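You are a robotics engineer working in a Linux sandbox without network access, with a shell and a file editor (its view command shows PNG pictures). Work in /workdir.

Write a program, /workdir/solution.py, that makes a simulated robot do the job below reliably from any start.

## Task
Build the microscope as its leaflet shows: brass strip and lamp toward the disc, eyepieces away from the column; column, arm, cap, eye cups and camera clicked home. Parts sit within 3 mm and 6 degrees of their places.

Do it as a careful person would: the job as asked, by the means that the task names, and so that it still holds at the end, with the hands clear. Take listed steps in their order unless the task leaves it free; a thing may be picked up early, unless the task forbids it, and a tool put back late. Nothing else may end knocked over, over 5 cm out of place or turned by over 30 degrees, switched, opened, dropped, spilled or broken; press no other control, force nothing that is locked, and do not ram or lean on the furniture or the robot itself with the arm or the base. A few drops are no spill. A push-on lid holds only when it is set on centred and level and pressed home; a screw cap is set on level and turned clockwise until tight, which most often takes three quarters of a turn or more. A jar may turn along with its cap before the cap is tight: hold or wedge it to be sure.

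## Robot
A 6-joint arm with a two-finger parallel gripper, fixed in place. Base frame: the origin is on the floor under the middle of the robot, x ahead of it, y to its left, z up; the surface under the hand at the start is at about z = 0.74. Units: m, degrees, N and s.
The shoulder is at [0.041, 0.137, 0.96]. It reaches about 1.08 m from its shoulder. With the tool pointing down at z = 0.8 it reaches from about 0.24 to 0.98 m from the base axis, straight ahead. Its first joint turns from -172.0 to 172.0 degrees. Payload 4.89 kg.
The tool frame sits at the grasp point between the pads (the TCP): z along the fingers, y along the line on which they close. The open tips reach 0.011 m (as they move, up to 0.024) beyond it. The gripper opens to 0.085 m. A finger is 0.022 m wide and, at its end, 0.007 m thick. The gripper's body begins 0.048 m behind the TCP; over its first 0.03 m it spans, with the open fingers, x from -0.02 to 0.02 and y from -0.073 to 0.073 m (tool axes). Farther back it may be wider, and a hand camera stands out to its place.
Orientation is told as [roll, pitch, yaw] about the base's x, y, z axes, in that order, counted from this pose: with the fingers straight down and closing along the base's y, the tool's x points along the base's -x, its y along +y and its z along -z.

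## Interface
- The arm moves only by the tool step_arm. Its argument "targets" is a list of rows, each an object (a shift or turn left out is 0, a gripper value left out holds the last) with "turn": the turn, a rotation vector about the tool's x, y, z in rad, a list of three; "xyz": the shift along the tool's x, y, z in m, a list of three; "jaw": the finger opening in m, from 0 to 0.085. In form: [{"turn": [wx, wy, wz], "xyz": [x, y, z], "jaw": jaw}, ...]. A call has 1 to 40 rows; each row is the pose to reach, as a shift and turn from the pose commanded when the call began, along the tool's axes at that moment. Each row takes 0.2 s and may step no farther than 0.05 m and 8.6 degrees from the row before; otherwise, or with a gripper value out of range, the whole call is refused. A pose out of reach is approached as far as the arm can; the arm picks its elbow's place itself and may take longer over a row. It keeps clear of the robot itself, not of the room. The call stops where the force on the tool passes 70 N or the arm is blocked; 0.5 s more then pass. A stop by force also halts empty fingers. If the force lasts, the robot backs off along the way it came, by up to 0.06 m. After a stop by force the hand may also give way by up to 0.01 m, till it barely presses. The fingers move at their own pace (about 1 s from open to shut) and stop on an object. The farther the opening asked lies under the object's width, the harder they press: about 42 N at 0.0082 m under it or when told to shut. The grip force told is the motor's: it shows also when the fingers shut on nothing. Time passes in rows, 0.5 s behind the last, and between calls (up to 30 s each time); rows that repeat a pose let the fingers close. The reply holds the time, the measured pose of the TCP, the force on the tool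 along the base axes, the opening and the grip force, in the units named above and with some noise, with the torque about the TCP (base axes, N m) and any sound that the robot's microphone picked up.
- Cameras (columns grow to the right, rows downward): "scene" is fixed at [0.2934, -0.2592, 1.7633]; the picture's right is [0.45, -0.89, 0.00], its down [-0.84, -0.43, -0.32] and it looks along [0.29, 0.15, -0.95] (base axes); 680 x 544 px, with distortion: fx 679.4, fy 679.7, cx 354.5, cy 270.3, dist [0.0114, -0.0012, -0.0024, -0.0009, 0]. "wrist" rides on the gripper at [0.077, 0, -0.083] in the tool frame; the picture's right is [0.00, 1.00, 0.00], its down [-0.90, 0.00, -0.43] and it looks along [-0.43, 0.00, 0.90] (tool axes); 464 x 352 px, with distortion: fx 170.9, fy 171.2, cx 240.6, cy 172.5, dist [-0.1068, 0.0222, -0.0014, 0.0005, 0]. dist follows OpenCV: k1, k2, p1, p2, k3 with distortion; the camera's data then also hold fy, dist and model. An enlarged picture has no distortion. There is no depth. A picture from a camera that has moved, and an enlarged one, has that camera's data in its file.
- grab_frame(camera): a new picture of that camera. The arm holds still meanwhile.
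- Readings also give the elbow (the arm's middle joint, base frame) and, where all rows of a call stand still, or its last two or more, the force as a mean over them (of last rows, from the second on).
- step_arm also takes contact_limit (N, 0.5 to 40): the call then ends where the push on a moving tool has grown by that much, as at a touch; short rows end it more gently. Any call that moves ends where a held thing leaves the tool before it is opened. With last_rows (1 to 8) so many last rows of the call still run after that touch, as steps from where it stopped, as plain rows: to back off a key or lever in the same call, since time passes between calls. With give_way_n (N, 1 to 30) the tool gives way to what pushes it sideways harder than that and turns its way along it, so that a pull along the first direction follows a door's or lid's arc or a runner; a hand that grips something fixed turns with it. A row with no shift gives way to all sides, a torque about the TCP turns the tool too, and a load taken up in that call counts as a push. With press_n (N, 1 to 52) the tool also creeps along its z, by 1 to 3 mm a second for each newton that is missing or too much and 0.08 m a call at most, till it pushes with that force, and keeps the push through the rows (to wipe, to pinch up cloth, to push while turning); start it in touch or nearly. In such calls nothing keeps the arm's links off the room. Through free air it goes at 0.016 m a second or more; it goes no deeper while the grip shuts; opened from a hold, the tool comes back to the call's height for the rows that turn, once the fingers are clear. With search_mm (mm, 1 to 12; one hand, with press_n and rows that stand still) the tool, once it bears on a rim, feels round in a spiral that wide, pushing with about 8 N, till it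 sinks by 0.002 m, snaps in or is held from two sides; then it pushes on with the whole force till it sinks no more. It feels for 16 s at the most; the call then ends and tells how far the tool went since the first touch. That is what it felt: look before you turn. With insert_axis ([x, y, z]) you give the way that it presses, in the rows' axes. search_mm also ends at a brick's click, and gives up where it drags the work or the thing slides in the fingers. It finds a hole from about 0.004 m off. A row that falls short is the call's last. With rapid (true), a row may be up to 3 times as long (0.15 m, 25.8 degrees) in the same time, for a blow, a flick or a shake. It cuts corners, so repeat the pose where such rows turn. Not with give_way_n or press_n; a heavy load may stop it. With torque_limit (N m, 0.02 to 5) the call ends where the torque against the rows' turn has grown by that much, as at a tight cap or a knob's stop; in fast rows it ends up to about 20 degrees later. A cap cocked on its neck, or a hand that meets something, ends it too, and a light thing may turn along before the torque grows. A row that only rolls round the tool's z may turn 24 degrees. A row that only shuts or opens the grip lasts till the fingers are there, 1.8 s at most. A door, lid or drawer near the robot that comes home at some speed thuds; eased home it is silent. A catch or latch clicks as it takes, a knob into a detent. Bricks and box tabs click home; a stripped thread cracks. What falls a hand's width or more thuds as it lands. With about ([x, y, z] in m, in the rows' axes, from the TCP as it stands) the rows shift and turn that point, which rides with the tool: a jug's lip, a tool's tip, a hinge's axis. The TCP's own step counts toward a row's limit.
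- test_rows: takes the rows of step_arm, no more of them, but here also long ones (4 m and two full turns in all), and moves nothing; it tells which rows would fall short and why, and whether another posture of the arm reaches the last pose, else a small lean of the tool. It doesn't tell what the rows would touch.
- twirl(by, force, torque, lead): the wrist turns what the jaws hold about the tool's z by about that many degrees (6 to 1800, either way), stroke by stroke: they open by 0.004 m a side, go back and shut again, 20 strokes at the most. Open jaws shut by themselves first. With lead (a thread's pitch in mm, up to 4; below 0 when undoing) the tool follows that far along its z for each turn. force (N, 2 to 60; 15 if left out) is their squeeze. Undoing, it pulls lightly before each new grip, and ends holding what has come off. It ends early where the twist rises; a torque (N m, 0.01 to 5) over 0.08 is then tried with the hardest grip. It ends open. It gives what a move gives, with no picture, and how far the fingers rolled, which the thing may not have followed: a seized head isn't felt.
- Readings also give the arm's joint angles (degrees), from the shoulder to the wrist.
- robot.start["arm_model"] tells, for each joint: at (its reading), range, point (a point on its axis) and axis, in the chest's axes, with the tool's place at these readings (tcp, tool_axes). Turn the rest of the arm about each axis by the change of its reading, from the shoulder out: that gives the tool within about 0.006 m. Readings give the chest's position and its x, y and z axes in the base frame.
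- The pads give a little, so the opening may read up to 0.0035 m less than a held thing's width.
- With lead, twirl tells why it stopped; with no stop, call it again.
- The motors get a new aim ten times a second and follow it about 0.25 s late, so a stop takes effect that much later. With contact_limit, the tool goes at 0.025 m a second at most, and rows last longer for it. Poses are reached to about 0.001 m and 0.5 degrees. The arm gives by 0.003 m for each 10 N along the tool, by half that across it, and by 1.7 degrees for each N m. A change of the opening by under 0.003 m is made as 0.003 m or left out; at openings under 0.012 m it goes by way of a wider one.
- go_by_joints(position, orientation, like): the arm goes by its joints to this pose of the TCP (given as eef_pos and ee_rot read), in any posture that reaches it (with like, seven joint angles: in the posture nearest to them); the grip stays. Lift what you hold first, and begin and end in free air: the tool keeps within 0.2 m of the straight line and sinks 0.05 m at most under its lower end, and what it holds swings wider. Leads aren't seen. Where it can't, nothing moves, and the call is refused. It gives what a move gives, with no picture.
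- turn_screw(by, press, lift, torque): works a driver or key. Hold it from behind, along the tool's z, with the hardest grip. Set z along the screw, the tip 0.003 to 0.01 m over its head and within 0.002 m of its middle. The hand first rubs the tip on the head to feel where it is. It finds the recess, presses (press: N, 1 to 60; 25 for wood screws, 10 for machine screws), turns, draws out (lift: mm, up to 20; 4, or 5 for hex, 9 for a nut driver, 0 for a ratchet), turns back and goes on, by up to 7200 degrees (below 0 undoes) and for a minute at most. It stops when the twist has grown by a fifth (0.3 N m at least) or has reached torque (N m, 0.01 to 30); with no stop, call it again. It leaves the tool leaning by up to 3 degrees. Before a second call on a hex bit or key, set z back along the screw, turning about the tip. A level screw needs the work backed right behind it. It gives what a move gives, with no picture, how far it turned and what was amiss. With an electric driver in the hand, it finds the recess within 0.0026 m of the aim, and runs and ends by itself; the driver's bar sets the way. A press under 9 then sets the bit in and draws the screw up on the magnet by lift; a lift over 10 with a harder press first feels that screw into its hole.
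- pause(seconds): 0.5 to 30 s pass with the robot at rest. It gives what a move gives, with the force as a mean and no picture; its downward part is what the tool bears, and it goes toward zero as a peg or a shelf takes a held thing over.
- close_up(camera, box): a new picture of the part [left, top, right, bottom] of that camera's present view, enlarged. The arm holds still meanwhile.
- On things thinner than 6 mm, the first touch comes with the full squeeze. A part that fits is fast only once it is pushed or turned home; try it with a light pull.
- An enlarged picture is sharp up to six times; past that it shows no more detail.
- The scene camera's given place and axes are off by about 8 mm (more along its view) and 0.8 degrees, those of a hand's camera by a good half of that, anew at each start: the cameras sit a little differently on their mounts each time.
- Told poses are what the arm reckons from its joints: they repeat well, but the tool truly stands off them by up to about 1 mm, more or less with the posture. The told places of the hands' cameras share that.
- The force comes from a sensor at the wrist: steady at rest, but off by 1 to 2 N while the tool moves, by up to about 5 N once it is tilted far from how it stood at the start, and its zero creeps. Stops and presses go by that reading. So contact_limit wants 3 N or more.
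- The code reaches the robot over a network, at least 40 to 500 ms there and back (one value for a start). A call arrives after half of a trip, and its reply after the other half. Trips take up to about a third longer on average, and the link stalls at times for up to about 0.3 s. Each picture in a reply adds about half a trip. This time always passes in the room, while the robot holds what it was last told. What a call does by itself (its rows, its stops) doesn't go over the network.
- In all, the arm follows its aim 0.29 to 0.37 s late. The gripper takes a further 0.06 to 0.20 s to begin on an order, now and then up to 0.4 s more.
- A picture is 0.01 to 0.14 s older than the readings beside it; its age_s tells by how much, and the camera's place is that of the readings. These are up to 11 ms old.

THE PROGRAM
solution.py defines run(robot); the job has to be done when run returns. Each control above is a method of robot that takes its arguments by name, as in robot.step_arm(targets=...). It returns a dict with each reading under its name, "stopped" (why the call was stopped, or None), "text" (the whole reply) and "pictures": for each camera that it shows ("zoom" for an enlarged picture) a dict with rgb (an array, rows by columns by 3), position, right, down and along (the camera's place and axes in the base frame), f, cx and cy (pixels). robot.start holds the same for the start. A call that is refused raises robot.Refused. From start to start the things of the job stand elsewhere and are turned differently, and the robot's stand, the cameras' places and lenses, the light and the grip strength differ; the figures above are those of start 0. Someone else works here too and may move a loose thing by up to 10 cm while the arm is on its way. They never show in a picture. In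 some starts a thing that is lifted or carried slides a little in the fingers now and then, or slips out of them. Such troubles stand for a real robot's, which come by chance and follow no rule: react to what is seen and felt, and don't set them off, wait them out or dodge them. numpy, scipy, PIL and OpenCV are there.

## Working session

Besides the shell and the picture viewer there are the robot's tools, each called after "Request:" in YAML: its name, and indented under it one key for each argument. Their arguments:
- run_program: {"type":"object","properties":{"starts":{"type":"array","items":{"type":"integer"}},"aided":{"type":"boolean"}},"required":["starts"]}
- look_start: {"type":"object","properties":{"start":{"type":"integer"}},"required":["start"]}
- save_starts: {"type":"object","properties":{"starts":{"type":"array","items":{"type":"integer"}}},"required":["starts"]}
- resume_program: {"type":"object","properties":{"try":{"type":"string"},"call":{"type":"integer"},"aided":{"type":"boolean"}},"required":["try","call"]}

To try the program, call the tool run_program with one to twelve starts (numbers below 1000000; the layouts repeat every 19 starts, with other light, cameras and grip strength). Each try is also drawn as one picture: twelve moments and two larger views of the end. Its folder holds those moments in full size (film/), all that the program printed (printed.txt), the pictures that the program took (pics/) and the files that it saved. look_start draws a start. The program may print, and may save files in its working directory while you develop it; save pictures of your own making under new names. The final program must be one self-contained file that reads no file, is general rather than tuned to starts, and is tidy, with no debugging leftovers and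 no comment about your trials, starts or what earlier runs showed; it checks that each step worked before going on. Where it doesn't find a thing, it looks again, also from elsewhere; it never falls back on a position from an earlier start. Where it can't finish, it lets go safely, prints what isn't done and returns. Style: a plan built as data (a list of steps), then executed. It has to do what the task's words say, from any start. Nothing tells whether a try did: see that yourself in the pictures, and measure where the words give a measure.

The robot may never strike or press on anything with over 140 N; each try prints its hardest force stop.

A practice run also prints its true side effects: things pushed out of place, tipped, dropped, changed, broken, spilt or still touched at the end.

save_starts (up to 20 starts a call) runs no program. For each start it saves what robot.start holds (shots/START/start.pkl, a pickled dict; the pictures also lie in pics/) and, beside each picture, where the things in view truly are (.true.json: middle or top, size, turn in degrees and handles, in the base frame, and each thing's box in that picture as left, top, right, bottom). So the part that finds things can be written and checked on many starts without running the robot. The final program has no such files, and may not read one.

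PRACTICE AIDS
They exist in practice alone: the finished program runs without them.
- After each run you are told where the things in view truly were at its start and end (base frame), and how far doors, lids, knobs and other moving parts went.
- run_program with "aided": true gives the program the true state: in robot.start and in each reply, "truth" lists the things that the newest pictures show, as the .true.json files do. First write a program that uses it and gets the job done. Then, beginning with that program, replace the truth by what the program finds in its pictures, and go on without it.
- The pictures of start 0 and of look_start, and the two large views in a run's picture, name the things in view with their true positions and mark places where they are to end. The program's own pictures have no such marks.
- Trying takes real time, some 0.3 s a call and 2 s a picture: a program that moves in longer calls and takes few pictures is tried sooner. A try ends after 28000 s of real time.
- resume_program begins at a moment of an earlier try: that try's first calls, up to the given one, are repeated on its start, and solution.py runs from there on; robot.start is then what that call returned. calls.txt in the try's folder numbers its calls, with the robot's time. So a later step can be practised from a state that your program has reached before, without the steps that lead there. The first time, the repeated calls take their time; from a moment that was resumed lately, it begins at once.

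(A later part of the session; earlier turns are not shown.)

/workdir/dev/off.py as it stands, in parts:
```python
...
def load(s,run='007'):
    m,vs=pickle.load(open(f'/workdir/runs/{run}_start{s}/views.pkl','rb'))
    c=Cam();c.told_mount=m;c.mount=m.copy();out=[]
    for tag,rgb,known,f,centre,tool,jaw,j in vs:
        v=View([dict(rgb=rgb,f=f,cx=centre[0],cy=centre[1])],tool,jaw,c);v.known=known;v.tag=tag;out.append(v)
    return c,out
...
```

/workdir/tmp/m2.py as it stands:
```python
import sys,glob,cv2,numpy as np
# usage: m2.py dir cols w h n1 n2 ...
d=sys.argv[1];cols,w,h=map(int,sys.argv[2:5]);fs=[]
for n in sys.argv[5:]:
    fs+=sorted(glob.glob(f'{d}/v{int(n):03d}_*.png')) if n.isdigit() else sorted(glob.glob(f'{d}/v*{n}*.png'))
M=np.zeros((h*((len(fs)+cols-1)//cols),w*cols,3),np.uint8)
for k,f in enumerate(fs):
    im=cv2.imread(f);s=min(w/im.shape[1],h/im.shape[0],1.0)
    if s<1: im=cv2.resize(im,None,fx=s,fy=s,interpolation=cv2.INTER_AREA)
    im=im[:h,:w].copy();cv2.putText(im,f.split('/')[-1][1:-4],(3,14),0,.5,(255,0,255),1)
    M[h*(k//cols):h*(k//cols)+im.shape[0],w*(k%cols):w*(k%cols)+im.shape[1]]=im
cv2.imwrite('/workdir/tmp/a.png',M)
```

```bash
cd /workdir && cat src/58_scene.py; cat dev/step.sh dev/plan.py dev/v.py dev/resume.py
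```

```text
# ---------------------------------------------------------------------------
# What stands on the table
# ---------------------------------------------------------------------------

LOOSE_KINDS = (HEAD, ARM, COLUMN, ZOOM, CAMERA, DISC, SLEEVE, EYEPIECE, EYEPIECE, CUP, CUP, CAP, LAMP, ADAPTER)
CLUTTER_HEIGHT = 80
SEARCH_STAGES = (("expected", 0.44), ("standing", 0.6), ("tipped", 0.53), ("again", 0.45), ("again", 0.36))


@dataclass(eq=False)
class Thing:
    """A part: its pose when last seen (None: unknown); once built in, its due pose on the foot and what bears it."""
    kind: Kind
    place: np.ndarray = None
    home: np.ndarray = None
    base: "Thing" = None
    doubtful: bool = False

    def stands_on(self, other):
        return self is other or (self.base is not None and self.base.stands_on(other))

    @property
    def shape(self):
        return self.kind.shape

    @property
    def middle(self):
        return apply(self.place, self.shape.middle)


def grid(half_x, half_y, step):
    return np.mgrid[-half_x:half_x:step, -half_y:half_y:step, 0:1].transpose(1, 2, 3, 0)[:, :, 0]


def find_board(views):
    """The board's rough pose from its colour, with its y away from the robot; None if it isn't seen."""
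    step, best = 0.006, (0.35, None)
    window = (round(0.3 / step), round(0.76 / step))
    for yaw in range(-180, 0, 2):
        points = apply(shift(0.6, 0, BOARD_TOP) @ turn(Z, yaw), grid(0.8, 0.6, step))
        votes = np.zeros((2, *points.shape[:2]), np.float32)
        for view in views:
            pixels = view.pixels(points)
            seen = view.read(view.known, pixels)
            votes += seen * greenish(view.read(view.rgb, pixels)), seen
        share = cv2.blur(votes[0] / np.maximum(votes[1], 1), window, borderType=cv2.BORDER_CONSTANT)
        if share.max() > best[0]:
            best = share.max(), pose(points.reshape(-1, 3)[share.argmax()] - (BOARD_TOP - TABLE) * Z) @ turn(Z, yaw)
    return best[1]


def turns_of(kind, rests):
    """The turns in which to search for a kind."""
    step = np.clip(np.degrees(0.005 / kind.shape.radius), 7.5, 15)
    turns = []
    for rest in rests:
        sides = kind.sides if abs(rest[2, 2]) > 0.99 else 1
        angles = np.linspace(0, 360 / sides, round(360 / sides / step), endpoint=False) if sides else [0]
        turns += [turn(Z, angle) @ rest for angle in angles]
    return turns


class Scene:
    """The poses of the parts and of everything that the hand has to keep clear of."""

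    def __init__(self):
        self.board = None
        self.foot = Thing(FOOT, home=pose())
        self.things = [self.foot, *(Thing(kind) for kind in LOOSE_KINDS)]
        self.leaflet = []
        self.clutter = []
        self.mirages = []

    def solids(self, *but):
        """The (shape, pose) of the things that may hide others."""
        parts = [(t.shape, t.place) for t in self.things if t.place is not None and t not in but]
        return [(BOARD, self.board), *self.leaflet, *parts]

    def floor(self, points):
        """The height of what lies under the points."""
        on_board = (np.abs(apply(inverse(self.board), points)[..., :2]) < (0.38, 0.15)).all(-1)
        height = np.where(on_board, BOARD_TOP, TABLE)
        if self.foot.place is not None:
            on_foot = (np.abs(apply(inverse(self.foot.place), points)[..., :2]) < (0.085, 0.11)).all(-1)
            height = np.where(on_foot, BOARD_TOP + 0.0163, height)
        return height

    def spots(self, step, half_x=0.52, half_y=0.27):
        points = apply(self.board, grid(half_x, half_y, step).reshape(-1, 3))
        for _, place in self.leaflet:
            local = apply(inverse(place), points)
            points = points[(np.abs(local[:, 0]) > 0.212) | (local[:, 1] < 0.005)]
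        return np.c_[points[:, :2], self.floor(points)]

    def free_spots(self, thing, count=2):
        """The places on the board that lie farthest from all other things."""
        spots = self.spots(0.01, 0.37 - thing.shape.radius, 0.14 - thing.shape.radius)
        points = np.c_[spots[:, :2], np.full(len(spots), BOARD_TOP + 0.012)]
        solids = [(HOLDERS, self.board), *self.solids(thing)[1:], *self.clutter]
        room = np.min([shape.clearance(apply(inverse(place), points)) for shape, place in solids], axis=0)
        merit, found = np.minimum(room, 0.11) - 0.05 * np.linalg.norm(spots[:, :2] - (0.55, 0), axis=1), []
        for _ in range(count):
            found.append(spots[merit.argmax()])
            merit[np.linalg.norm(spots - found[-1], axis=1) < 0.08] = -np.inf
        return found

    def carry_along(self, thing, place):
        """Gives a built-in thing a new pose, and moves all that it bears along with it."""
        change = place @ inverse(thing.place)
        for other in self.things:
            if other.stands_on(thing):
                other.place = change @ other.place

    def gap_under(self, shape, place):
        """How far a shape floats over the floor; below 0 where it is sunk into it."""
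        points = apply(place, shape.skin)
        return (points[:, 2] - self.floor(points)).min()

    def flattened(self, kind, place):
        """The pose, set flat on the floor, upright or upside down; None where it is far from either."""
        if abs(place[2, 2]) < 0.975:
            return None
        middle = apply(place, kind.shape.middle)
        turned = swing(place[:3, 2], np.sign(place[2, 2]) * Z) @ place[:3, :3]
        return pose((*middle[:2], self.floor(middle) + kind.shape.middle[2]), turned) @ pose(-kind.shape.middle)

    def rate(self, thing, place, evidence):
        """How likely a pose is: it has to suit the views, rest on the floor and keep out of other things."""
        shape = thing.shape
        loose = [(t.shape, t.place) for t in self.things if t is not thing and t.place is not None and t.home is None]
        taken = [(HOLDERS, self.board), *loose, *((BEHIND_LEAFLET, where) for _, where in self.leaflet)]
        core = apply(place, shape.middle + 0.5 * (shape.surface(20) - shape.middle))
        if any((other.clearance(apply(inverse(where), core)) < 0.002).mean() > 0.4 for other, where in taken):
            return 0.0
        middle = apply(place, shape.middle)
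        doubts = (0.1 * ramp(abs(self.gap_under(shape, place)), 1.5 * MM, 8 * MM), 0.05 * (thing.kind.canonical(place)[2, 2] < 0.9999),
                  0.1 * ramp(BOARD.clearance(apply(inverse(self.board), [middle]))[0], 0.06, 0.15),
                  0.12 * any(box.clearance(apply(inverse(where), [middle]))[0] < 0 for box, where in self.clutter),
                  0.15 * any(kind is thing.kind and np.linalg.norm(middle - at) < 0.012 for kind, at in self.mirages))
        return likeness(shape, place, evidence, self.solids(thing)) - sum(doubts)

    def candidates(self, thing, guesses, evidence):
        """(quality, pose) for each guess after fitting it freely and as standing flat, the best first."""
        views, others, rated = [e.view for e in evidence], self.solids(thing), []
        for guess in guesses:
            free = fit(thing.shape, guess, spread(4, 3, 8, 8), views, others, (3, 2, 1.2, 0.6, 0), count=140)
            flat = self.flattened(thing.kind, guess)
            flat = self.flattened(thing.kind, free) if flat is None else flat
            places = [free] if flat is None else [free, fit(
                thing.shape, flat, spread(4, 0.2, 0.03, 8), views, others, (2.5, 1.2, 0.6, 0), count=140)]
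            rated.append(best_of((self.rate(thing, p, evidence), p) for p in places))
        return sorted(rated, key=lambda pair: -pair[0])

    def find(self, things, views, hints):
        """Searches the views for the things: where they are expected, then standing, then tipped over."""
        evidence = [Evidence(view, 3) for view in views]
        parts = [(t.shape, t.place) for t in self.things if t.place is not None and t is not self.foot]
        for e in evidence:
            e.blank([(HOLDERS, self.board), (SOCKETS, self.foot.place), *parts])
        guesses = {thing: list(hints.get(thing, ())) for thing in things}
        for stage, least in SEARCH_STAGES:
            for thing in (t for t in things if t.place is None):
                rests = {"standing": [pose()], "tipped": thing.kind.rests}.get(stage)
                if rests:
                    spots = self.spots(0.006 if thing.shape.radius > 0.05 else 0.004)
                    guesses[thing] += search(thing.shape, evidence, spots, turns_of(thing.kind, rests), 5)
                rated = self.candidates(thing, guesses[thing], evidence)
                if rated and not thing.kind.reversible:
                    flips = [rated[0][1] @ thing.kind.flip(axis) for axis in (X, Y)]
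                    rated = sorted(rated + self.candidates(thing, flips, evidence), key=lambda pair: -pair[0])
                guesses[thing] = [place for _, place in rated[:4]]
                if rated: log('   find', thing.kind.name, stage, np.array([q for q, _ in rated[:3]]), apply(rated[0][1], thing.shape.middle) * 1000)  #DEV
                if rated and rated[0][0] > least:
                    thing.doubtful = stage == "again"
                    thing.place = thing.kind.canonical(rated[0][1])
                    for e in evidence:
                        e.blank([(thing.shape, thing.place)])

    def find_foot(self, views, calibrate):
        """The foot's pose, found with or without a first calibration of the camera; None if it isn't seen."""
        evidence = [Evidence(view, 8) for view in views]
        spots = self.spots(0.008, 0.42, 0.2)
        spots[:, 2] = BOARD_TOP
        camera, mount, rated = views[0].source, views[0].source.mount, []
        for guess in search(FOOT.shape, evidence, spots, [turn(Z, a) for a in range(0, 360, 6)], 4):
            for flip in (0, 180):
                place = fit(FOOT.shape, guess @ turn(Z, flip), spread(10, 0.5, 0.1, 5), views,
                            blurs=(10, 6, 4, 2, 1, 0), calibrate=calibrate)
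                rated.append((support(FOOT.shape, place, views), place, camera.mount))
                camera.mount = mount
        quality, place, mount = best_of(rated)
        log('   foot', np.sort([r[0] for r in rated])[::-1])  #DEV
        if quality > (0.55 if calibrate else 0.4):
            camera.mount = mount
            return place
        return None

    def fit_board(self, views):
        others = [(FOOT.shape, self.foot.place)]
        places = [fit(BOARD, self.board @ turn(Z, flip), spread(15, 0.2, 0.02, 3), views, others,
                      (15, 8, 4, 2, 1, 0), count=600) for flip in (0, 180)]
        self.board = max(places, key=lambda place: support(BOARD, place, views, others))

    def find_leaflet(self, view, views):
        """Finds the leaflet in a view of the whole of it; tells whether it is there."""
        spots = apply(self.board @ shift(y=0.33), grid(0.35, 0.14, 0.007).reshape(-1, 3))
        turns = [turn(Z, heading(self.board) + angle) for angle in range(-40, 41, 2)]
        others, rated = self.solids(), []
        for guess in search(LEAFLET, [Evidence(view, 4)], spots, turns, 5):
            place = fit(LEAFLET, guess, spread(8, 0.5, 0.3, 3), [view, *views], others, (6, 4, 2, 1, 0), count=400)
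            rated.append((support(LEAFLET, place, [view], others, 1.0), place))
        quality, place = best_of(rated)
        log('   leaflet', np.array([q for q, _ in rated]), place[:3, 3] * 1000, round(heading(place), 1))  #DEV
        if quality > 0.45:
            self.leaflet = [(LEAFLET, place)]
        return quality > 0.45

    def find_clutter(self, views):
        """Boxes round whatever dark or coloured lies beside the board and is no part."""
        step = 0.004
        points = apply(self.board @ shift(z=0.015), grid(0.64, 0.4, step))
        votes = np.zeros((2, *points.shape[:2]))
        for view in views:
            light, red, blue = colours(view)
            known = [*self.solids(), *view.hand]
            free = (view.known > 0) & (cv2.dilate(silhouette(view, known).astype(np.uint8), np.ones((9, 9))) == 0)
            odd = (red > 0.6) | (blue - red > 0.2) | ((light < -0.25) & (blue - red > -0.28))
            pixels = view.pixels(points)
            votes += view.read(odd & free, pixels), view.read(free, pixels)
        taken = (votes[0] > 0.7 * votes[1]) & (apply(inverse(self.board), points)[..., 1] > -0.17)
        taken = cv2.morphologyEx(taken.astype(np.uint8), cv2.MORPH_OPEN, np.ones((4, 4)))
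        count, labels = cv2.connectedComponents(taken)
        self.clutter = []
        for label in range(1, count):
            if (labels == label).sum() * step ** 2 > 0.06 ** 2:
                centre, size, angle = cv2.minAreaRect((points[labels == label][:, :2] / MM).astype(np.float32))
                box = block(size[0] / 2, size[1] / 2, min(size) / 5, 0, CLUTTER_HEIGHT, DARK)
                self.clutter.append((Shape(box), pose((*np.multiply(centre, MM), TABLE)) @ turn(Z, angle)))
#!/bin/bash
# step.sh RUN "step name" : the log of one step
awk -v s="STEP $2" '/STEP/{on=index($0,s)>0} on' /workdir/runs/$1/log.txt | grep -v "travel top" | cut -c1-${3:-210}
"""offline planning helpers"""
exec(open('/workdir/dev/v.py').read())
exec(open('/workdir/src/70_job.py').read())
def scene_of(run,upto=None):
    s=int(run.split('start')[1]);sv=loadv(run,'survey');it=[v for v in sv if int(v.tag[1:4])<14][-1].items;sc=Scene();d=dict(it)
    sc.board=d['BOARD'];sc.leaflet=[(LEAFLET,d['LEAFLET'])] if 'LEAFLET' in d else []
    for n,T in it:
        for t in sc.things:
            if n and t.place is None and t.kind is globals()[n]: t.place=T;break
    sv=sv[:4]
    for v in sv: v.source=sv[0].source
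    sc.find_clutter(sv)
    job=Job.__new__(Job);job.scene=sc;job.built={'foot':sc.foot};job.held=None;job.failed_picks=[];job.clicks_before=0
    job.arm=Cam();job.arm.kinematics=Kinematics(pickle.load(open(f'/workdir/shots/{s%19}/start.pkl','rb')))
    for st in PLAN:
        if st.name==upto: break
        if isinstance(st,Step) and upto: t=job.loose(st)[0];t.place=job.seat(st);job.note_built(st,t)
    return job
"""views.pkl helpers and joint dimension fit (development only)"""
exec(open('/workdir/dev/off.py').read())
def loadv(run, *tags):
    out=[]
    with open(f'/workdir/runs/{run}/views.pkl','rb') as fh:
        while True:
            try: name,rgb,known,f,centre,tool,jaw,mount,items=pickle.load(fh)
            except EOFError: break
            if tags and not any(t in name for t in tags): continue
            c=Cam();c.mount=mount;c.told_mount=mount;c.green=np.array([85.0,120.0,102.0])
            v=View([dict(rgb=rgb,f=f,cx=centre[0],cy=centre[1])],tool,jaw,c);v.known=known;v.tag=name;v.items=items;v.run=run;out.append(v)
    return out
def fitpar(build,par,free,views,doubt=spread(1.5,1.5,2,2),blurs=(1,.6,.4,.25,.15,0,0),others=lambda v:[],prior=1.0):
    par=dict(par);Ts=[v.items[0][1] for v in views];n=len(free)
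    for blur in blurs:
        S=build(par);Sd=[build({**par,k:par[k]+0.02}) for k in free];rows=[]
        for v,T in zip(views,Ts):
            eye=apply(inverse(T),v.eye);e,P,D=S.outline(eye,500,lambda p:v.shows(apply(T,p)))
            s=Sighting(v,S,T,others(v),500,blur*MM);seen=~v.hidden(apply(T,P),others(v));e,P=e[seen],P[seen]
            a,b=S.points[S.edges[e,0]],S.points[S.edges[e,1]];fr=(np.linalg.norm(P-a,axis=1)/np.linalg.norm(b-a,axis=1))[:,None]
            Jp=np.array([(((S2.points[S.edges[e,0]]*(1-fr)+S2.points[S.edges[e,1]]*fr-P)@T[:3,:3].T)*s.gradient).sum(1)/0.02 for S2 in Sd]).T.reshape(len(P),n)
            pv=T@pose(S.middle);rows.append((s,Jp,s.jacobian(pv)*doubt,pv))
        x=np.zeros(n+6*len(views))
        for _ in range(5):
            H=np.diag(np.r_[np.full(n,1/prior**2),np.ones(6*len(views))]);g=np.zeros(len(x))
            for i,(s,Jp,Jt,pv) in enumerate(rows):
                idx=np.r_[np.arange(n),n+6*i+np.arange(6)];J=np.c_[Jp,Jt];t,w=s.match(J@x[idx]);W=J.T*(w*s.weights/(1.2*s.blur)**2)
                H[np.ix_(idx,idx)]+=W@J;g[idx]+=W@t
            x=np.linalg.solve(H,g)
        for i,k in enumerate(free): par[k]+=x[i]
        Ts=[nudged(r[3],x[n+6*i:n+6*i+6]*doubt)@inverse(r[3])@T for i,(r,T) in enumerate(zip(rows,Ts))]
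    sd=np.sqrt(np.diag(np.linalg.inv(H)));S=build(par)
    print(' '.join(f'{k}={par[k]:.2f}'+('?' if sd[i]>0.15 else '') for i,k in enumerate(free)))
    print('  support',np.array([support(S,T,[v],others(v)) for v,T in zip(views,Ts)]))
    return par,Ts
def crop(v,S,T,size=460,n=500):
    u=v.pixels(apply(T,S.points));lo=np.clip(u.min(0)-10,0,v.size-2).astype(int);hi=np.clip(u.max(0)+10,lo+2,v.size).astype(int)
    sc=size/max(hi-lo);im=(255*(np.clip(v.rgb,0,255)/255.)**.6).astype(np.uint8)[lo[1]:hi[1],lo[0]:hi[0]]
    im=cv2.resize(im,None,fx=sc,fy=sc,interpolation=cv2.INTER_CUBIC)
    if n:
        P=apply(T,S.outline(apply(inverse(T),v.eye),n)[1])
        for x,y in np.round((v.pixels(P[~v.hidden(P,[])])-lo+.5)*sc-.5).astype(int):
            if 0<=y<im.shape[0] and 0<=x<im.shape[1]: im[y,x]=(255,0,0)
    return im
"""usage: resume.py RUN 'step name' [extra python run before the steps]; writes a solution.py that carries on from that step"""
import sys
exec(open('/workdir/dev/plan.py').read())
import os
run_,upto=sys.argv[1],sys.argv[2];extra=sys.argv[3] if len(sys.argv)>3 else ''
job=scene_of(run_,upto);sc=job.scene
mount=loadv(run_,'survey')[-1].source.mount
names={t:n for n,t in job.built.items()}
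state=dict(board=sc.board.tolist(),leaflet=[p.tolist() for _,p in sc.leaflet],mount=mount.tolist(),things=[(None if t.place is None else t.place.tolist(),names.get(t)) for t in sc.things])
os.system('cd /workdir && ./build.sh')
s=open('/workdir/solution.py').read()
s=s.replace("        job.explore()\n        for step in PLAN:",f"        _restore(job)\n        for step in PLAN[[s.name for s in PLAN].index({upto!r}):]:")
s=s.replace('    job, done = Job(robot), []',"    robot.start['pictures']['wrist'] = robot.grab_frame(camera='wrist')['pictures']['wrist']\n    job, done = Job(robot), []")
s+=f'''

{extra}
def _restore(job):
    st={state!r}
    sc=job.scene;sc.board=np.array(st['board']);sc.leaflet=[(LEAFLET,np.array(p)) for p in st['leaflet']];job.camera.mount=np.array(st['mount'])
    for t,(p,n) in zip(sc.things,st['things']):
        t.place=None if p is None else np.array(p)
        if n: job.built[n]=t
    for s in PLAN:
        if s.name in job.built: t=job.built[s.name];t.home=s.home;t.base=job.built[s.onto]
'''
open('/workdir/solution.py','w').write(s)
```

```bash
cd /workdir && ls runs/021_start10 | head -20; grep -n "STEP\|MISHAP\|DROP" runs/021_start10/log.txt | cut -c1-140 | head -70
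```

```text
calls.txt
film
film.png
log.txt
pics
printed.txt
solution.py
v001_calib.png
v002_calib.png
v003_calib.png
v004_leaflet.png
v005_survey.png
v006_survey.png
v007_survey.png
v008_survey.png
v009_sight_stage_disc.png
v010_sight_stage_disc.png
v011_grip_stage_disc.png
v012_grip_stage_disc.png
v013_seat_stage_disc.png
28:[  47.2] STEP stage disc 43
48:[ 112.3] STEP lamp 50
68:[ 154.2] STEP column 56
75:[ 172.4] DROP column 6 11 [723.01  86.27 933.51]
77:[ 175.6] MISHAP the column slipped out of the fingers
117:[ 256.0] STEP sleeve 90
121:[ 263.5] MISHAP the sleeve is no longer where it was
158:[ 335.2] STEP focus arm 112
179:[ 390.0] STEP column cap 118
199:[ 430.8] STEP zoom body 123
206:[ 449.4] DROP zoom body 7 13 [ 735.88 -227.25  943.62]
208:[ 452.4] MISHAP the zoom body slipped out of the fingers
227:[ 507.2] MISHAP something is in the way of the zoom body
244:[ 563.6] MISHAP something is in the way of the zoom body
261:[ 620.6] MISHAP something is in the way of the zoom body
278:[ 677.4] MISHAP something is in the way of the zoom body
318:[ 794.0] STEP head 365
325:[ 811.4] DROP binocular head 10 20 [ 566.58 -179.56  975.47]
327:[ 814.6] MISHAP the binocular head slipped out of the fingers
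361:[ 895.6] STEP left eyepiece 423
381:[ 934.8] STEP right eyepiece 432
401:[ 973.9] STEP left eye cup 440
422:[1014.9] STEP right eye cup 447
429:[1033.2] DROP eye cup 2 15 [ 655.91 -331.37  866.91]
431:[1036.4] MISHAP the eye cup slipped out of the fingers
461:[1096.8] STEP head in line 462
466:[1100.2] STEP camera adapter 464
485:[1140.4] STEP camera 472
505:[1181.6] STEP head still in line 477
```

```bash
cd /workdir && dev/step.sh 021_start10 "zoom body" 200 | grep -v "   find\|refit near" | head -70
```

```text
[ 430.8] STEP zoom body 123
[ 430.8]   plan 0.03 direct True started False grasp [-0.    0.   67.62] [ 0. -0. -1.] 0.0554 pick [ 0. -0. -1.] put [ 0. -0. -1.] [-0.97  0.26 -0.  ]
[ 442.5]   shut width 54.9 of 55.4 force 43.1 [1.1 1.2 0.9] miss [-0.  -0.33 0.21][-0.02 0.01 -0.06]
[ 449.4] DROP zoom body 7 13 [ 735.88 -227.25  943.62]
[ 450.9]       >> heard: thud [1.2 0.4 0.4]
[ 452.4] MISHAP the zoom body slipped out of the fingers
[ 464.6]   plan 5.51 direct False started False grasp [ 0.   13.62 62.  ] [-0. -1. -0.] 0.0554 pick [-0.03  0.12 -0.99] put [ 0.12  0.03 -0.99] [-0.97 -0.21 -0.12]
[ 507.2] MISHAP something is in the way of the zoom body
[ 522.1]   plan 5.88 direct False started False grasp [ 0.   13.62 62.  ] [-0. -1. -0.] 0.0554 pick [-0.03  0.12 -0.99] put [-0.04 -0.12 -0.99] [-0.31 -0.94  0.12]
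[ 563.6] MISHAP something is in the way of the zoom body
[ 578.0]   plan 6.34 direct False started False grasp [ 0.   13.62 62.  ] [ 0. -1. -0.] 0.0554 pick [-0.03  0.12 -0.99] put [ 0.12  0.03 -0.99] [-0.97 -0.21 -0.12]
[ 620.6] MISHAP something is in the way of the zoom body
[ 635.5]   plan 6.63 direct False started False grasp [-0.   13.62 62.  ] [-0. -1. -0.] 0.0554 pick [-0.03  0.12 -0.99] put [-0.04 -0.12 -0.99] [-0.31 -0.94  0.12]
[ 677.4] MISHAP something is in the way of the zoom body
[ 691.5]   plan 7.48 direct False started False grasp [-0.   13.62 62.  ] [ 0. -1. -0.] 0.0554 pick [-0.03  0.12 -0.99] put [ 0.12  0.03 -0.99] [-0.97 -0.21 -0.12]
[ 734.4]   shut width 54.3 of 55.4 force 42.5 [ 1.  -0.6  0.7] miss [ 0.17 -0.55 -0.41][0.33 0.41 0.05]
[ 754.2]   plan 2.36 direct True started False grasp [-0.    6.81 73.8 ] [ 0.   -0.5  -0.87] 0.0554 pick [-0.79 -0.16 -0.6 ] put [ 0.48 -0.13 -0.87] [-0.84  0.22 -0.5 ]
[ 765.8]   shut width 54.3 of 55.4 force 42.5 [ 0.9 -0.4  2.7] miss [ 0.48 -0.27 0.72][-0.11 0.5  0.17]
[ 781.8]   over: left 50.5 of 42 [ 0.41 -0.1 50.55][0.08 0.03 0.05] F [ 1.68 -0.91 -2.8 ] w 54.3
[ 786.8]   slide: left 4.9 of 42 [ 0.42 -0.19 4.95][ 0.08 0.12 -0. ] F [ 1.64 -1.54 -2.2 ] w 54.3
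[ 788.9]   bottom: left 0.7 of 42 [0.44 0.13 0.75][-0.02 0.03 0.05] F [ 1.4  -1.81 -2.6 ] w 54.3
[ 788.9]   checked: left 0.7 of 42 [0.48 0.01 0.73][-0.04 0.05 -0.05] F [ 1.4  -1.81 -2.6 ] w 54.3
[ 794.0]   misfit [0.88 0.36 0.42 0.22 0.  ] in foot frame [-0.84 0.81 0.37][ 0.2 -0.1 -0.67]
```

```bash
cd /workdir && sed -n 206,246p runs/021_start10/log.txt | cut -c1-220; head -5 runs/021_start10/calls.txt; awk '$0 ~ /50[0-9]\./' runs/021_start10/calls.txt | cut -c1-250 | head; ls runs/021_start10 | grep -i zoom; cat runs/021_start10/printed.txt
```

```text
[ 449.4] DROP zoom body 7 13 [ 735.88 -227.25  943.62]
[ 450.9]       >> heard: thud [1.2 0.4 0.4]
[ 452.4] MISHAP the zoom body slipped out of the fingers
[ 455.0]   travel top 1.08 miss [ 0.25 -1.4  0. ][ 0.3 -0.1 0. ]
[ 458.0]   travel top 1.08 miss [-0.73 1.11 -0.9 ][-0.4 0.1 0. ]
[ 461.2]   travel top 1.08 miss [-0.21 -0.78 0.7 ][ 0. -0.1 0. ]
[ 464.6]   travel top 1.081 miss [-0.19 0.53 1.2 ][0. 0. 0.]
[ 464.6]     refit near 0.79 [0.27 0.1 0.07][ 0.  -0.  -0.04] far 0.79 [0.28 0.11 0.07][ 0.  -0.  -0.04]
[ 464.6]    find binocular head expected [0.7  0.15 0.11] [ 535.86 -219.03  788.  ]
[ 464.6]    find zoom body expected [0.13 0.12 0.12] [630.49 -68.24 799.28]
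[ 464.6]    find camera expected [0.69 0.15 0.14] [ 552.79 -405.13  767.96]
[ 464.6]    find eyepiece expected [0.65 0.3  0.28] [ 640.47 -277.12  769.05]
[ 464.6]    find eyepiece expected [0.64 0.39 0.38] [ 750.   -400.11  768.91]
[ 464.6]    find eye cup expected [0.74] [ 633.63 -384.33  754.91]
[ 464.6]    find eye cup expected [0.74] [ 655.13 -332.02  755.  ]
[ 464.6]    find camera adapter expected [0.67 0.53 0.52] [ 551.94 -330.03  768.36]
[ 464.6]    find zoom body standing [0.25 0.2  0.2 ] [ 814.39 -212.18  775.01]
[ 464.6]    find zoom body tipped [0.71 0.24 0.23] [ 813.   -199.89  765.92]
[ 464.6]   plan 5.51 direct False started False grasp [ 0.   13.62 62.  ] [-0. -1. -0.] 0.0554 pick [-0.03  0.12 -0.99] put [ 0.12  0.03 -0.99] [-0.97 -0.21 -0.12]
[ 500.7]   travel top 1.081 miss [-0.19 1.03 -2.8 ][0.16 0.14 0.01]
[ 500.7]     refit near 0.59 [ 0.24 -0.87 1. ][ 1.84 0.56 -0.97] far 0.58 [ 0.23 -0.85 0.89][ 1.88 0.47 -0.73]
[ 507.2] MISHAP something is in the way of the zoom body
[ 512.5]   travel top 1.08 miss [-0.05 -0.  -0.2 ][ 0.2 -0.3 0. ]
[ 516.0]   travel top 1.08 miss [-0.33 0.41 -0.5 ][-0.3 0.4 0. ]
[ 519.2]   travel top 1.08 miss [0.19 0.32 0. ][-0.1 -0.1 -0. ]
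[ 522.1]   travel top 1.08 miss [ 0.31 -0.07 0.5 ][-0.1 -0.1 -0. ]
[ 522.1]     refit near 0.80 [0.21 0.02 0.06][ 0.  -0.  0.01] far 0.80 [0.21 0.02 0.06][ 0.  -0.  0.01]
[ 522.1]    find binocular head expected [0.69 0.12 0.11] [ 536.02 -218.99  788.  ]
[ 522.1]    find zoom body expected [0.71 0.04 0.04] [ 813.22 -199.91  765.75]
[ 522.1]    find camera expected [0.7  0.14 0.14] [ 552.96 -405.26  767.98]
[ 522.1]    find eyepiece expected [0.65 0.29 0.26] [ 640.67 -277.07  769.03]
[ 522.1]    find eyepiece expected [0.62 0.4  0.4 ] [ 750.12 -400.16  769.  ]
[ 522.1]    find eye cup expected [0.75] [ 633.73 -384.43  754.93]
[ 522.1]    find eye cup expected [0.74] [ 655.28 -331.95  754.97]
[ 522.1]    find camera adapter expected [0.69 0.51 0.51] [ 552.02 -330.06  768.4 ]
[ 522.1]   plan 5.88 direct False started False grasp [ 0.   13.62 62.  ] [-0. -1. -0.] 0.0554 pick [-0.03  0.12 -0.99] put [-0.04 -0.12 -0.99] [-0.31 -0.94  0.12]
[ 557.4]   travel top 1.08 miss [-0.44 0.83 -1.82][ 0.11 -0.08 -0.08]
[ 557.4]     refit near 0.87 [ 0.01 -0.17 0.01][-0.35 -0.1 -0.27] far 0.87 [ 0.02 -0.18 -0.01][-0.46 0.49 -0.2 ]
[ 563.6] MISHAP something is in the way of the zoom body
[ 568.3]   travel top 1.08 miss [-0.55 -0.5  0.3 ][0.3 0.2 0.1]
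[ 571.7]   travel top 1.08 miss [ 0.57 0.21 -1.1 ][-0.1 -0.3 -0. ]
1 2.1 s step_arm
2 4.8 s step_arm
3 4.9 s close_up
4 9.3 s step_arm
5 9.4 s close_up
259 500.7 s step_arm
260 500.8 s close_up
261 502.1 s step_arm
262 505.3 s step_arm
263 507.2 s step_arm
v072_sight_zoom_body.png
v073_sight_zoom_body.png
v074_grip_zoom_body.png
v079_sight_zoom_body.png
v084_sight_zoom_body.png
v089_sight_zoom_body.png
v094_sight_zoom_body.png
v099_sight_zoom_body.png
v100_sight_zoom_body.png
v101_grip_zoom_body.png
v102_sight_zoom_body.png
v103_sight_zoom_body.png
v104_grip_zoom_body.png
v105_grip_zoom_body.png
v106_seat_zoom_body.png
v107_grip_zoom_body.png
v108_seat_zoom_body.png
v109_grip_zoom_body.png
v110_done_zoom_body.png
column: the column slipped out of the fingers
sleeve: the sleeve is no longer where it was
zoom body: the zoom body slipped out of the fingers
zoom body: something is in the way of the zoom body
zoom body: something is in the way of the zoom body
zoom body: something is in the way of the zoom body
zoom body: something is in the way of the zoom body
head: the binocular head slipped out of the fingers
right eye cup: the eye cup slipped out of the fingers
The microscope is built.
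```

```bash
cd /workdir && python3 tmp/m2.py runs/021_start10 3 520 400 79 84 89 94 99 100
```

```text
(no output)
```

View /workdir/tmp/a.png

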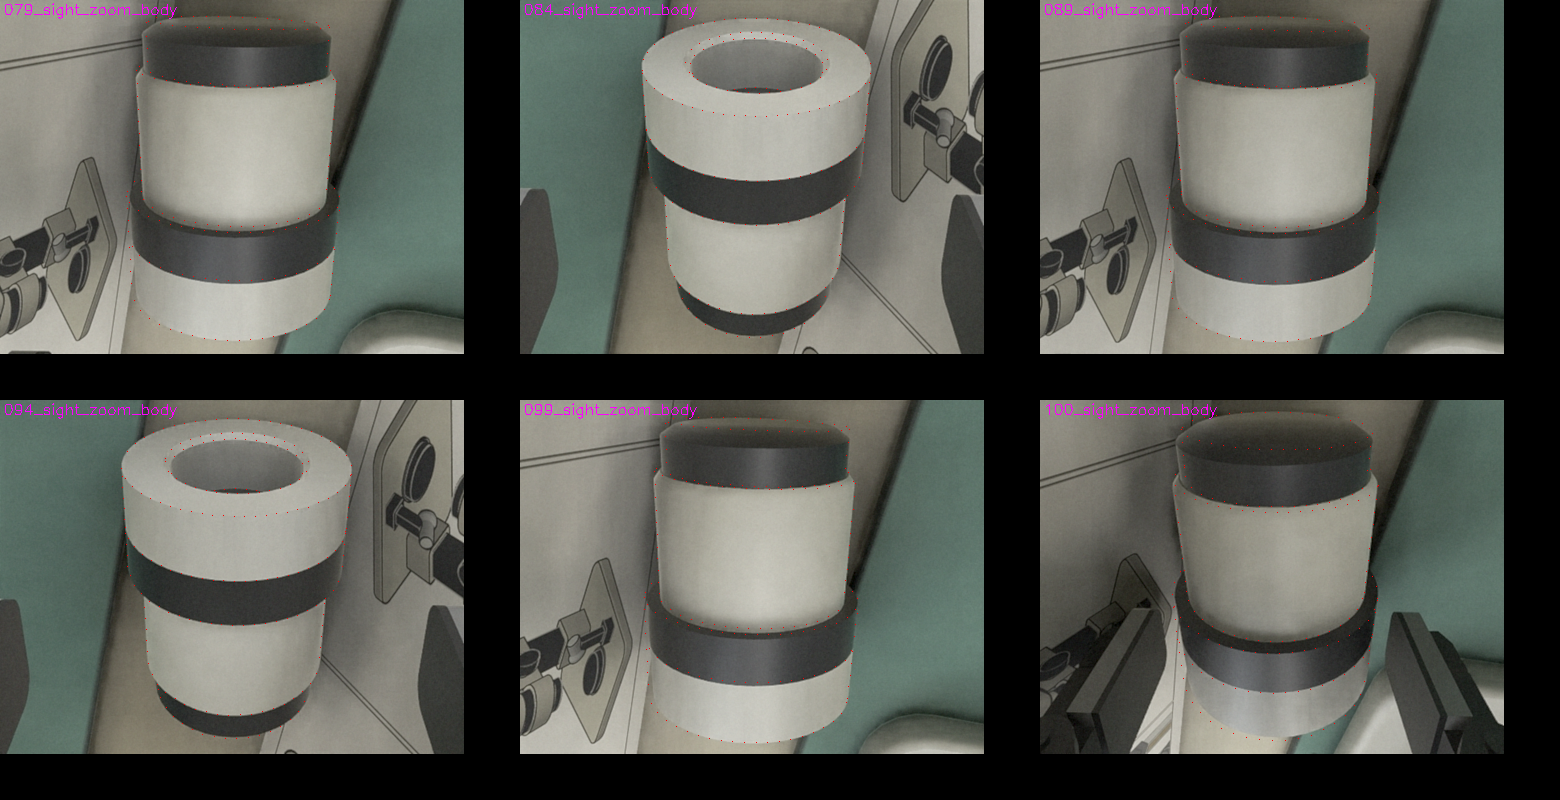

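```bash
cd /workdir && cat > solution.py <<'E'
import pickle
def run(robot):
    s=robot.start
    print(s['text'])
    r=robot.grab_frame(camera='wrist')
    r2=robot.grab_frame(camera='scene')
    print(r2.get('truth'))
    pickle.dump({k:v for k,v in r2.items() if k!='pictures'},open('stop.pkl','wb'))
E
for r in 021_start0 021_start16; do echo $r; grep -n "STEP\|MISHAP\|DROP" runs/$r/log.txt | cut -c1-140 | tail -24; done
```

```text
021_start0
339:[ 705.9] DROP eyepiece 12 17 [ 541.48 -243.24 1005.38]
341:[ 709.4] MISHAP the eyepiece slipped out of the fingers
361:[ 762.3] DROP eyepiece 5 14 [ 577.35 -347.41 1004.17]
363:[ 765.4] MISHAP the eyepiece slipped out of the fingers
395:[ 825.5] STEP right eyepiece 259
406:[ 887.0] MISHAP the eyepiece has shifted
426:[ 933.4] STEP left eye cup 299
433:[ 951.7] DROP eye cup 4 17 [ 658.72 -362.77  938.65]
435:[ 954.7] MISHAP the eye cup slipped out of the fingers
466:[1014.5] STEP right eye cup 315
487:[1054.9] STEP head in line 321
502:[1085.1] STEP camera adapter 327
509:[1105.3] DROP camera adapter 8 18 [ 480.62 -343.35 1025.12]
511:[1108.6] MISHAP the camera adapter slipped out of the fingers
539:[1174.1] STEP camera 353
546:[1192.6] DROP camera 7 22 [ 456.27 -465.65 1031.32]
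548:[1195.8] MISHAP the camera slipped out of the fingers
559:[1252.2] MISHAP something is in the way of the camera
570:[1311.0] MISHAP something is in the way of the camera
581:[1368.6] MISHAP something is in the way of the camera
592:[1428.4] MISHAP something is in the way of the camera
603:[1486.2] MISHAP something is in the way of the camera
614:[1544.2] MISHAP something is in the way of the camera
625:[1602.4] MISHAP something is in the way of the camera
021_start16
295:[ 685.1] STEP zoom body 358
302:[ 701.2] DROP zoom body 6 11 [655.69 -99.11 943.15]
304:[ 704.1] MISHAP the zoom body slipped out of the fingers
338:[ 762.7] STEP head 379
360:[ 815.0] STEP left eyepiece 385
380:[ 857.8] STEP right eyepiece 396
400:[ 896.8] STEP left eye cup 405
407:[ 915.9] DROP eye cup 11 16 [ 608.63  -67.74 1012.26]
408:[ 919.0] MISHAP the eye cup slipped out of the fingers
447:[1010.1] STEP right eye cup 443
466:[1066.1] MISHAP the eye cup did not go home
479:[1090.5] MISHAP the eye cup did not go home
484:[1113.4] MISHAP the eye cup has shifted
505:[1160.0] STEP head in line 475
520:[1192.8] STEP camera adapter 480
527:[1213.4] DROP camera adapter 12 16 [ 617.44  -84.55 1004.08]
529:[1216.5] MISHAP the camera adapter slipped out of the fingers
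552:[1291.2] MISHAP something is in the way of the camera adapter
575:[1363.7] MISHAP something is in the way of the camera adapter
598:[1443.8] MISHAP something is in the way of the camera adapter
620:[1516.2] MISHAP the arm was stopped on its way
655:[1593.9] MISHAP something is in the way of the camera adapter
691:[1678.9] MISHAP something is in the way of the camera adapter
726:[1757.5] MISHAP something is in the way of the camera adapter
```

Request:
resume_program:
  try: "021_start10"
  call: 262
  aided: true

```text
start 10: the program ran to its end; ended at 506 s after 2 calls; force stops 0; side effects: scope leaflet is still touched; picture: runs/022_start10/film.png
truly, at the start (base frame, m): microscope foot middle [0.65, -0.069, 0.773], turned -89.0 degrees; black stage disc middle [0.555, 0.252, 0.753], turned -175.0 degrees; spot lamp middle [0.76, 0.067, 0.783], turned 112.0 degrees; black spacer sleeve middle [0.637, 0.268, 0.77], turned -55.0 degrees; zoom body middle [0.775, -0.29, 0.783], turned -126.0 degrees; binocular head middle [0.536, -0.219, 0.788], turned 2.0 degrees; eyepiece middle [0.641, -0.277, 0.769], turned -179.0 degrees; eyepiece middle [0.75, -0.4, 0.769], turned 166.0 degrees; silver camera adapter middle [0.552, -0.33, 0.768], turned -89.0 degrees; square column middle [0.722, 0.202, 0.843], turned -89.0 degrees; focus arm middle [0.616, 0.082, 0.769], turned 102.0 degrees; column cap middle [0.549, 0.18, 0.756], turned 97.0 degrees; grey eye cup middle [0.655, -0.332, 0.755], turned 100.0 degrees; grey eye cup middle [0.634, -0.384, 0.755], turned -20.0 degrees; blue camera middle [0.553, -0.405, 0.768], turned -89.0 degrees; folded orange t-shirt middle [0.66, 0.536, 0.769], turned -89.0 degrees
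truly, at the end (base frame, m): microscope foot middle [0.65, -0.069, 0.773], turned -89.0 degrees; black stage disc middle [0.63, -0.069, 0.769], turned 125.0 degrees; spot lamp middle [0.63, -0.131, 0.799], turned -89.0 degrees; black spacer sleeve middle [0.725, -0.069, 0.82], turned 1.0 degrees; zoom body middle [0.813, -0.2, 0.766], turned 47.0 degrees; binocular head middle [0.536, -0.219, 0.788], turned 2.0 degrees; eyepiece middle [0.641, -0.277, 0.769], turned -179.0 degrees; eyepiece middle [0.75, -0.4, 0.769], turned 166.0 degrees; silver camera adapter middle [0.552, -0.33, 0.768], turned -89.0 degrees; focus arm middle [0.672, -0.069, 0.864], turned -90.0 degrees; grey eye cup middle [0.655, -0.332, 0.755], turned 100.0 degrees; grey eye cup middle [0.634, -0.384, 0.755], turned -20.0 degrees; blue camera middle [0.553, -0.405, 0.768], turned -89.0 degrees; microscope leaflet middle [0.933, -0.143, 0.873], turned -90.0 degrees; green work board middle [0.63, -0.069, 0.757], turned -89.0 degrees; blue cloth middle [0.906, -0.559, 0.76], its own corners [[0.924, -0.671, 0.741], [0.894, -0.567, 0.741], [0.853, -0.494, 0.747], [0.969, -0.579, 0.742]], 21% lying open
 the tool got
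[{'name': 'microscope foot', 'centre': [0.65, -0.069, 0.773], 'size': [0.17, 0.22, 0.05], 'yaw': -89.0, 'tilt': 0, 'foot_top_z': [0.748, 0.798]}, {'name': 'black stage disc', 'centre': [0.63, -0.069, 0.769], 'size': [0.058, 0.058, 0.011], 'yaw': 125.0, 'tilt': 0, 'foot_top_z': [0.764, 0.775]}, {'name': 'spot lamp', 'centre': [0.63, -0.131, 0.799], 'size': [0.038, 0.024, 0.07], 'yaw': -89.0, 'tilt': 0, 'foot_top_z': [0.764, 0.834]}, {'name': 'black spacer sleeve', 'centre': [0.725, -0.069, 0.82], 'size': [0.034, 0.034, 0.045], 'yaw': 1.0, 'tilt': 0, 'foot_top_z': [0.798, 0.843]}, {'name': 'zoom body', 'centre': [0.813, -0.2, 0.766], 'size': [0.055, 0.055, 0.07], 'yaw': 47.0, 'tilt': 83, 'foot_top_z': [0.731, 0.801]}, {'name': 'binocular head', 'centre': [0.536, -0.219, 0.788], 'size': [0.096, 0.065, 0.08], 'yaw': 2.0, 'tilt': 0, 'foot_top_z': [0.748, 0.828]}, {'name': 'eyepiece', 'centre': [0.641, -0.277, 0.769], 'size': [0.03, 0.03, 0.042], 'yaw': -179.0, 'tilt': 0, 'foot_top_z': [0.748, 0.79]}, {'name': 'eyepiece', 'centre': [0.75, -0.4, 0.769], 'size': [0.03, 0.03, 0.042], 'yaw': 166.0, 'tilt': 0, 'foot_top_z': [0.748, 0.79]}, {'name': 'silver camera adapter', 'centre': [0.552, -0.33, 0.768], 'size': [0.029, 0.029, 0.041], 'yaw': -89.0, 'tilt': 0, 'foot_top_z': [0.748, 0.789]}, {'name': 'focus arm', 'centre': [0.672, -0.069, 0.864], 'size': [0.078, 0.149, 0.042], 'yaw': -90.0, 'tilt': 0, 'foot_top_z': [0.843, 0.885]}, {'name': 'grey eye cup', 'centre': [0.655, -0.332, 0.755], 'size': [0.033, 0.031, 0.014], 'yaw': 100.0, 'tilt': 0, 'foot_top_z': [0.748, 0.762]}, {'name': 'grey eye cup', 'centre': [0.634, -0.384, 0.755], 'size': [0.033, 0.031, 0.014], 'yaw': -20.0, 'tilt': 0, 'foot_top_z': [0.748, 0.762]}, {'name': 'blue camera', 'centre': [0.553, -0.405, 0.768], 'size':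 [0.04, 0.04, 0.04], 'yaw': -89.0, 'tilt': 0, 'foot_top_z': [0.748, 0.788]}, {'name': 'microscope leaflet', 'centre': [0.933, -0.143, 0.873], 'size': [0.42, 0.193, 0.265], 'yaw': -90.0, 'tilt': 0, 'foot_top_z': [0.74, 1.005]}, {'name': 'green work board', 'centre': [0.63, -0.069, 0.757], 'size': [0.76, 0.3, 0.034], 'yaw': -89.0, 'tilt': 0, 'foot_top_z': [0.74, 0.774]}, {'name': 'blue cloth', 'centre': [0.906, -0.559, 0.76], 'corners': [[0.854, -0.452, 0.741], [0.877, -0.655, 0.76], [0.924, -0.671, 0.741], [0.946, -0.474, 0.778]], 'top_z': 0.802, 'own_corners': [[0.924, -0.671, 0.741], [0.894, -0.567, 0.741], [0.853, -0.494, 0.747], [0.969, -0.579, 0.742]], 'lies_open': 0.21}]
```

```bash
cd /workdir && head -20 runs/022_start10/printed.txt | cut -c1-300; grep -h "leaflet" runs/021_start*/log.txt | cut -c1-150; python3 - <<'E'
import json,glob
for s in (0,10,16,2,4,8):
    for f in glob.glob(f'/workdir/shots/{s}/pics/*scene.true.json'):
        d=json.load(open(f)); d=d if isinstance(d,list) else d.get('things',d)
        print(s,[ (t['name'],t.get('centre'),t.get('size'),t.get('yaw')) for t in d if 'leaflet' in t['name'] or 'printer' in t['name'] or 'board' in t['name']])
E
```

```text
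time: 505.3
eef_pos: [0.8084, -0.1765, 0.7871]
ee_rot: [0.0, -9.2, 101.1]
force: [1.0, -0.7, 0.1]
wrist_torque: [0.07, 0.16, 0.05]
width: 0.0683
finger_force: 0.1
joint angles: [-25.7, 51.3, 0.0, 67.7, 113.5, 82.6, -127.1]
elbow: [0.362, -0.1371, 1.2259]
joints allow a turn about the tool's z of: [300.0, -40.0]
chest position: [-0.0, 0.0002, 0.96]
chest axes: [[1.0, 0.0, 0.0], [0.0, 1.0, 0.0], [0.0, 0.0, 1.0]]
stopped in row 12: the force on the tool changed by as much as was asked; the commanded pose now lies on the row's line, as far along as the tool got
[{'name': 'microscope foot', 'centre': [0.65, -0.069, 0.773], 'size': [0.17, 0.22, 0.05], 'yaw': -89.0, 'tilt': 0, 'foot_top_z': [0.748, 0.798]}, {'name': 'black stage disc', 'centre': [0.63, -0.069, 0.769], 'size': [0.058, 0.058, 0.011], 'yaw': 125.0, 'tilt': 0, 'foot_top_z': [0.764, 0.775]}, {'nam
[  42.6]    leaflet [0.73 0.51 0.39 0.42 0.4 ] [ 751.86 -203.14  740.92] -99.4
[  47.2]    leaflet [0.71 0.51 0.43 0.36 0.48] [ 839.81 -144.17  739.01] -89.3
[  43.1]    leaflet [0.77 0.41 0.4  0.47 0.55] [812.   -61.69 738.74] -103.8
[  60.2]    leaflet [0.64 0.47 0.39 0.42 0.44] [751.68 -46.6  735.67] -91.1
[  42.4]    leaflet [0.69 0.51 0.4  0.4  0.43] [809.04 -89.59 739.5 ] -99.5
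[  63.5]    leaflet [0.85 0.37 0.44 0.47 0.4 ] [ 857.72 -146.3   737.34] -97.0
0 []
10 []
16 []
2 [('green work board', [0.536, 0.02, 0.757], [0.76, 0.3, 0.034], -90.0)]
4 [('green work board', [0.594, -0.035, 0.757], [0.76, 0.3, 0.034], -91.0)]
8 []
```

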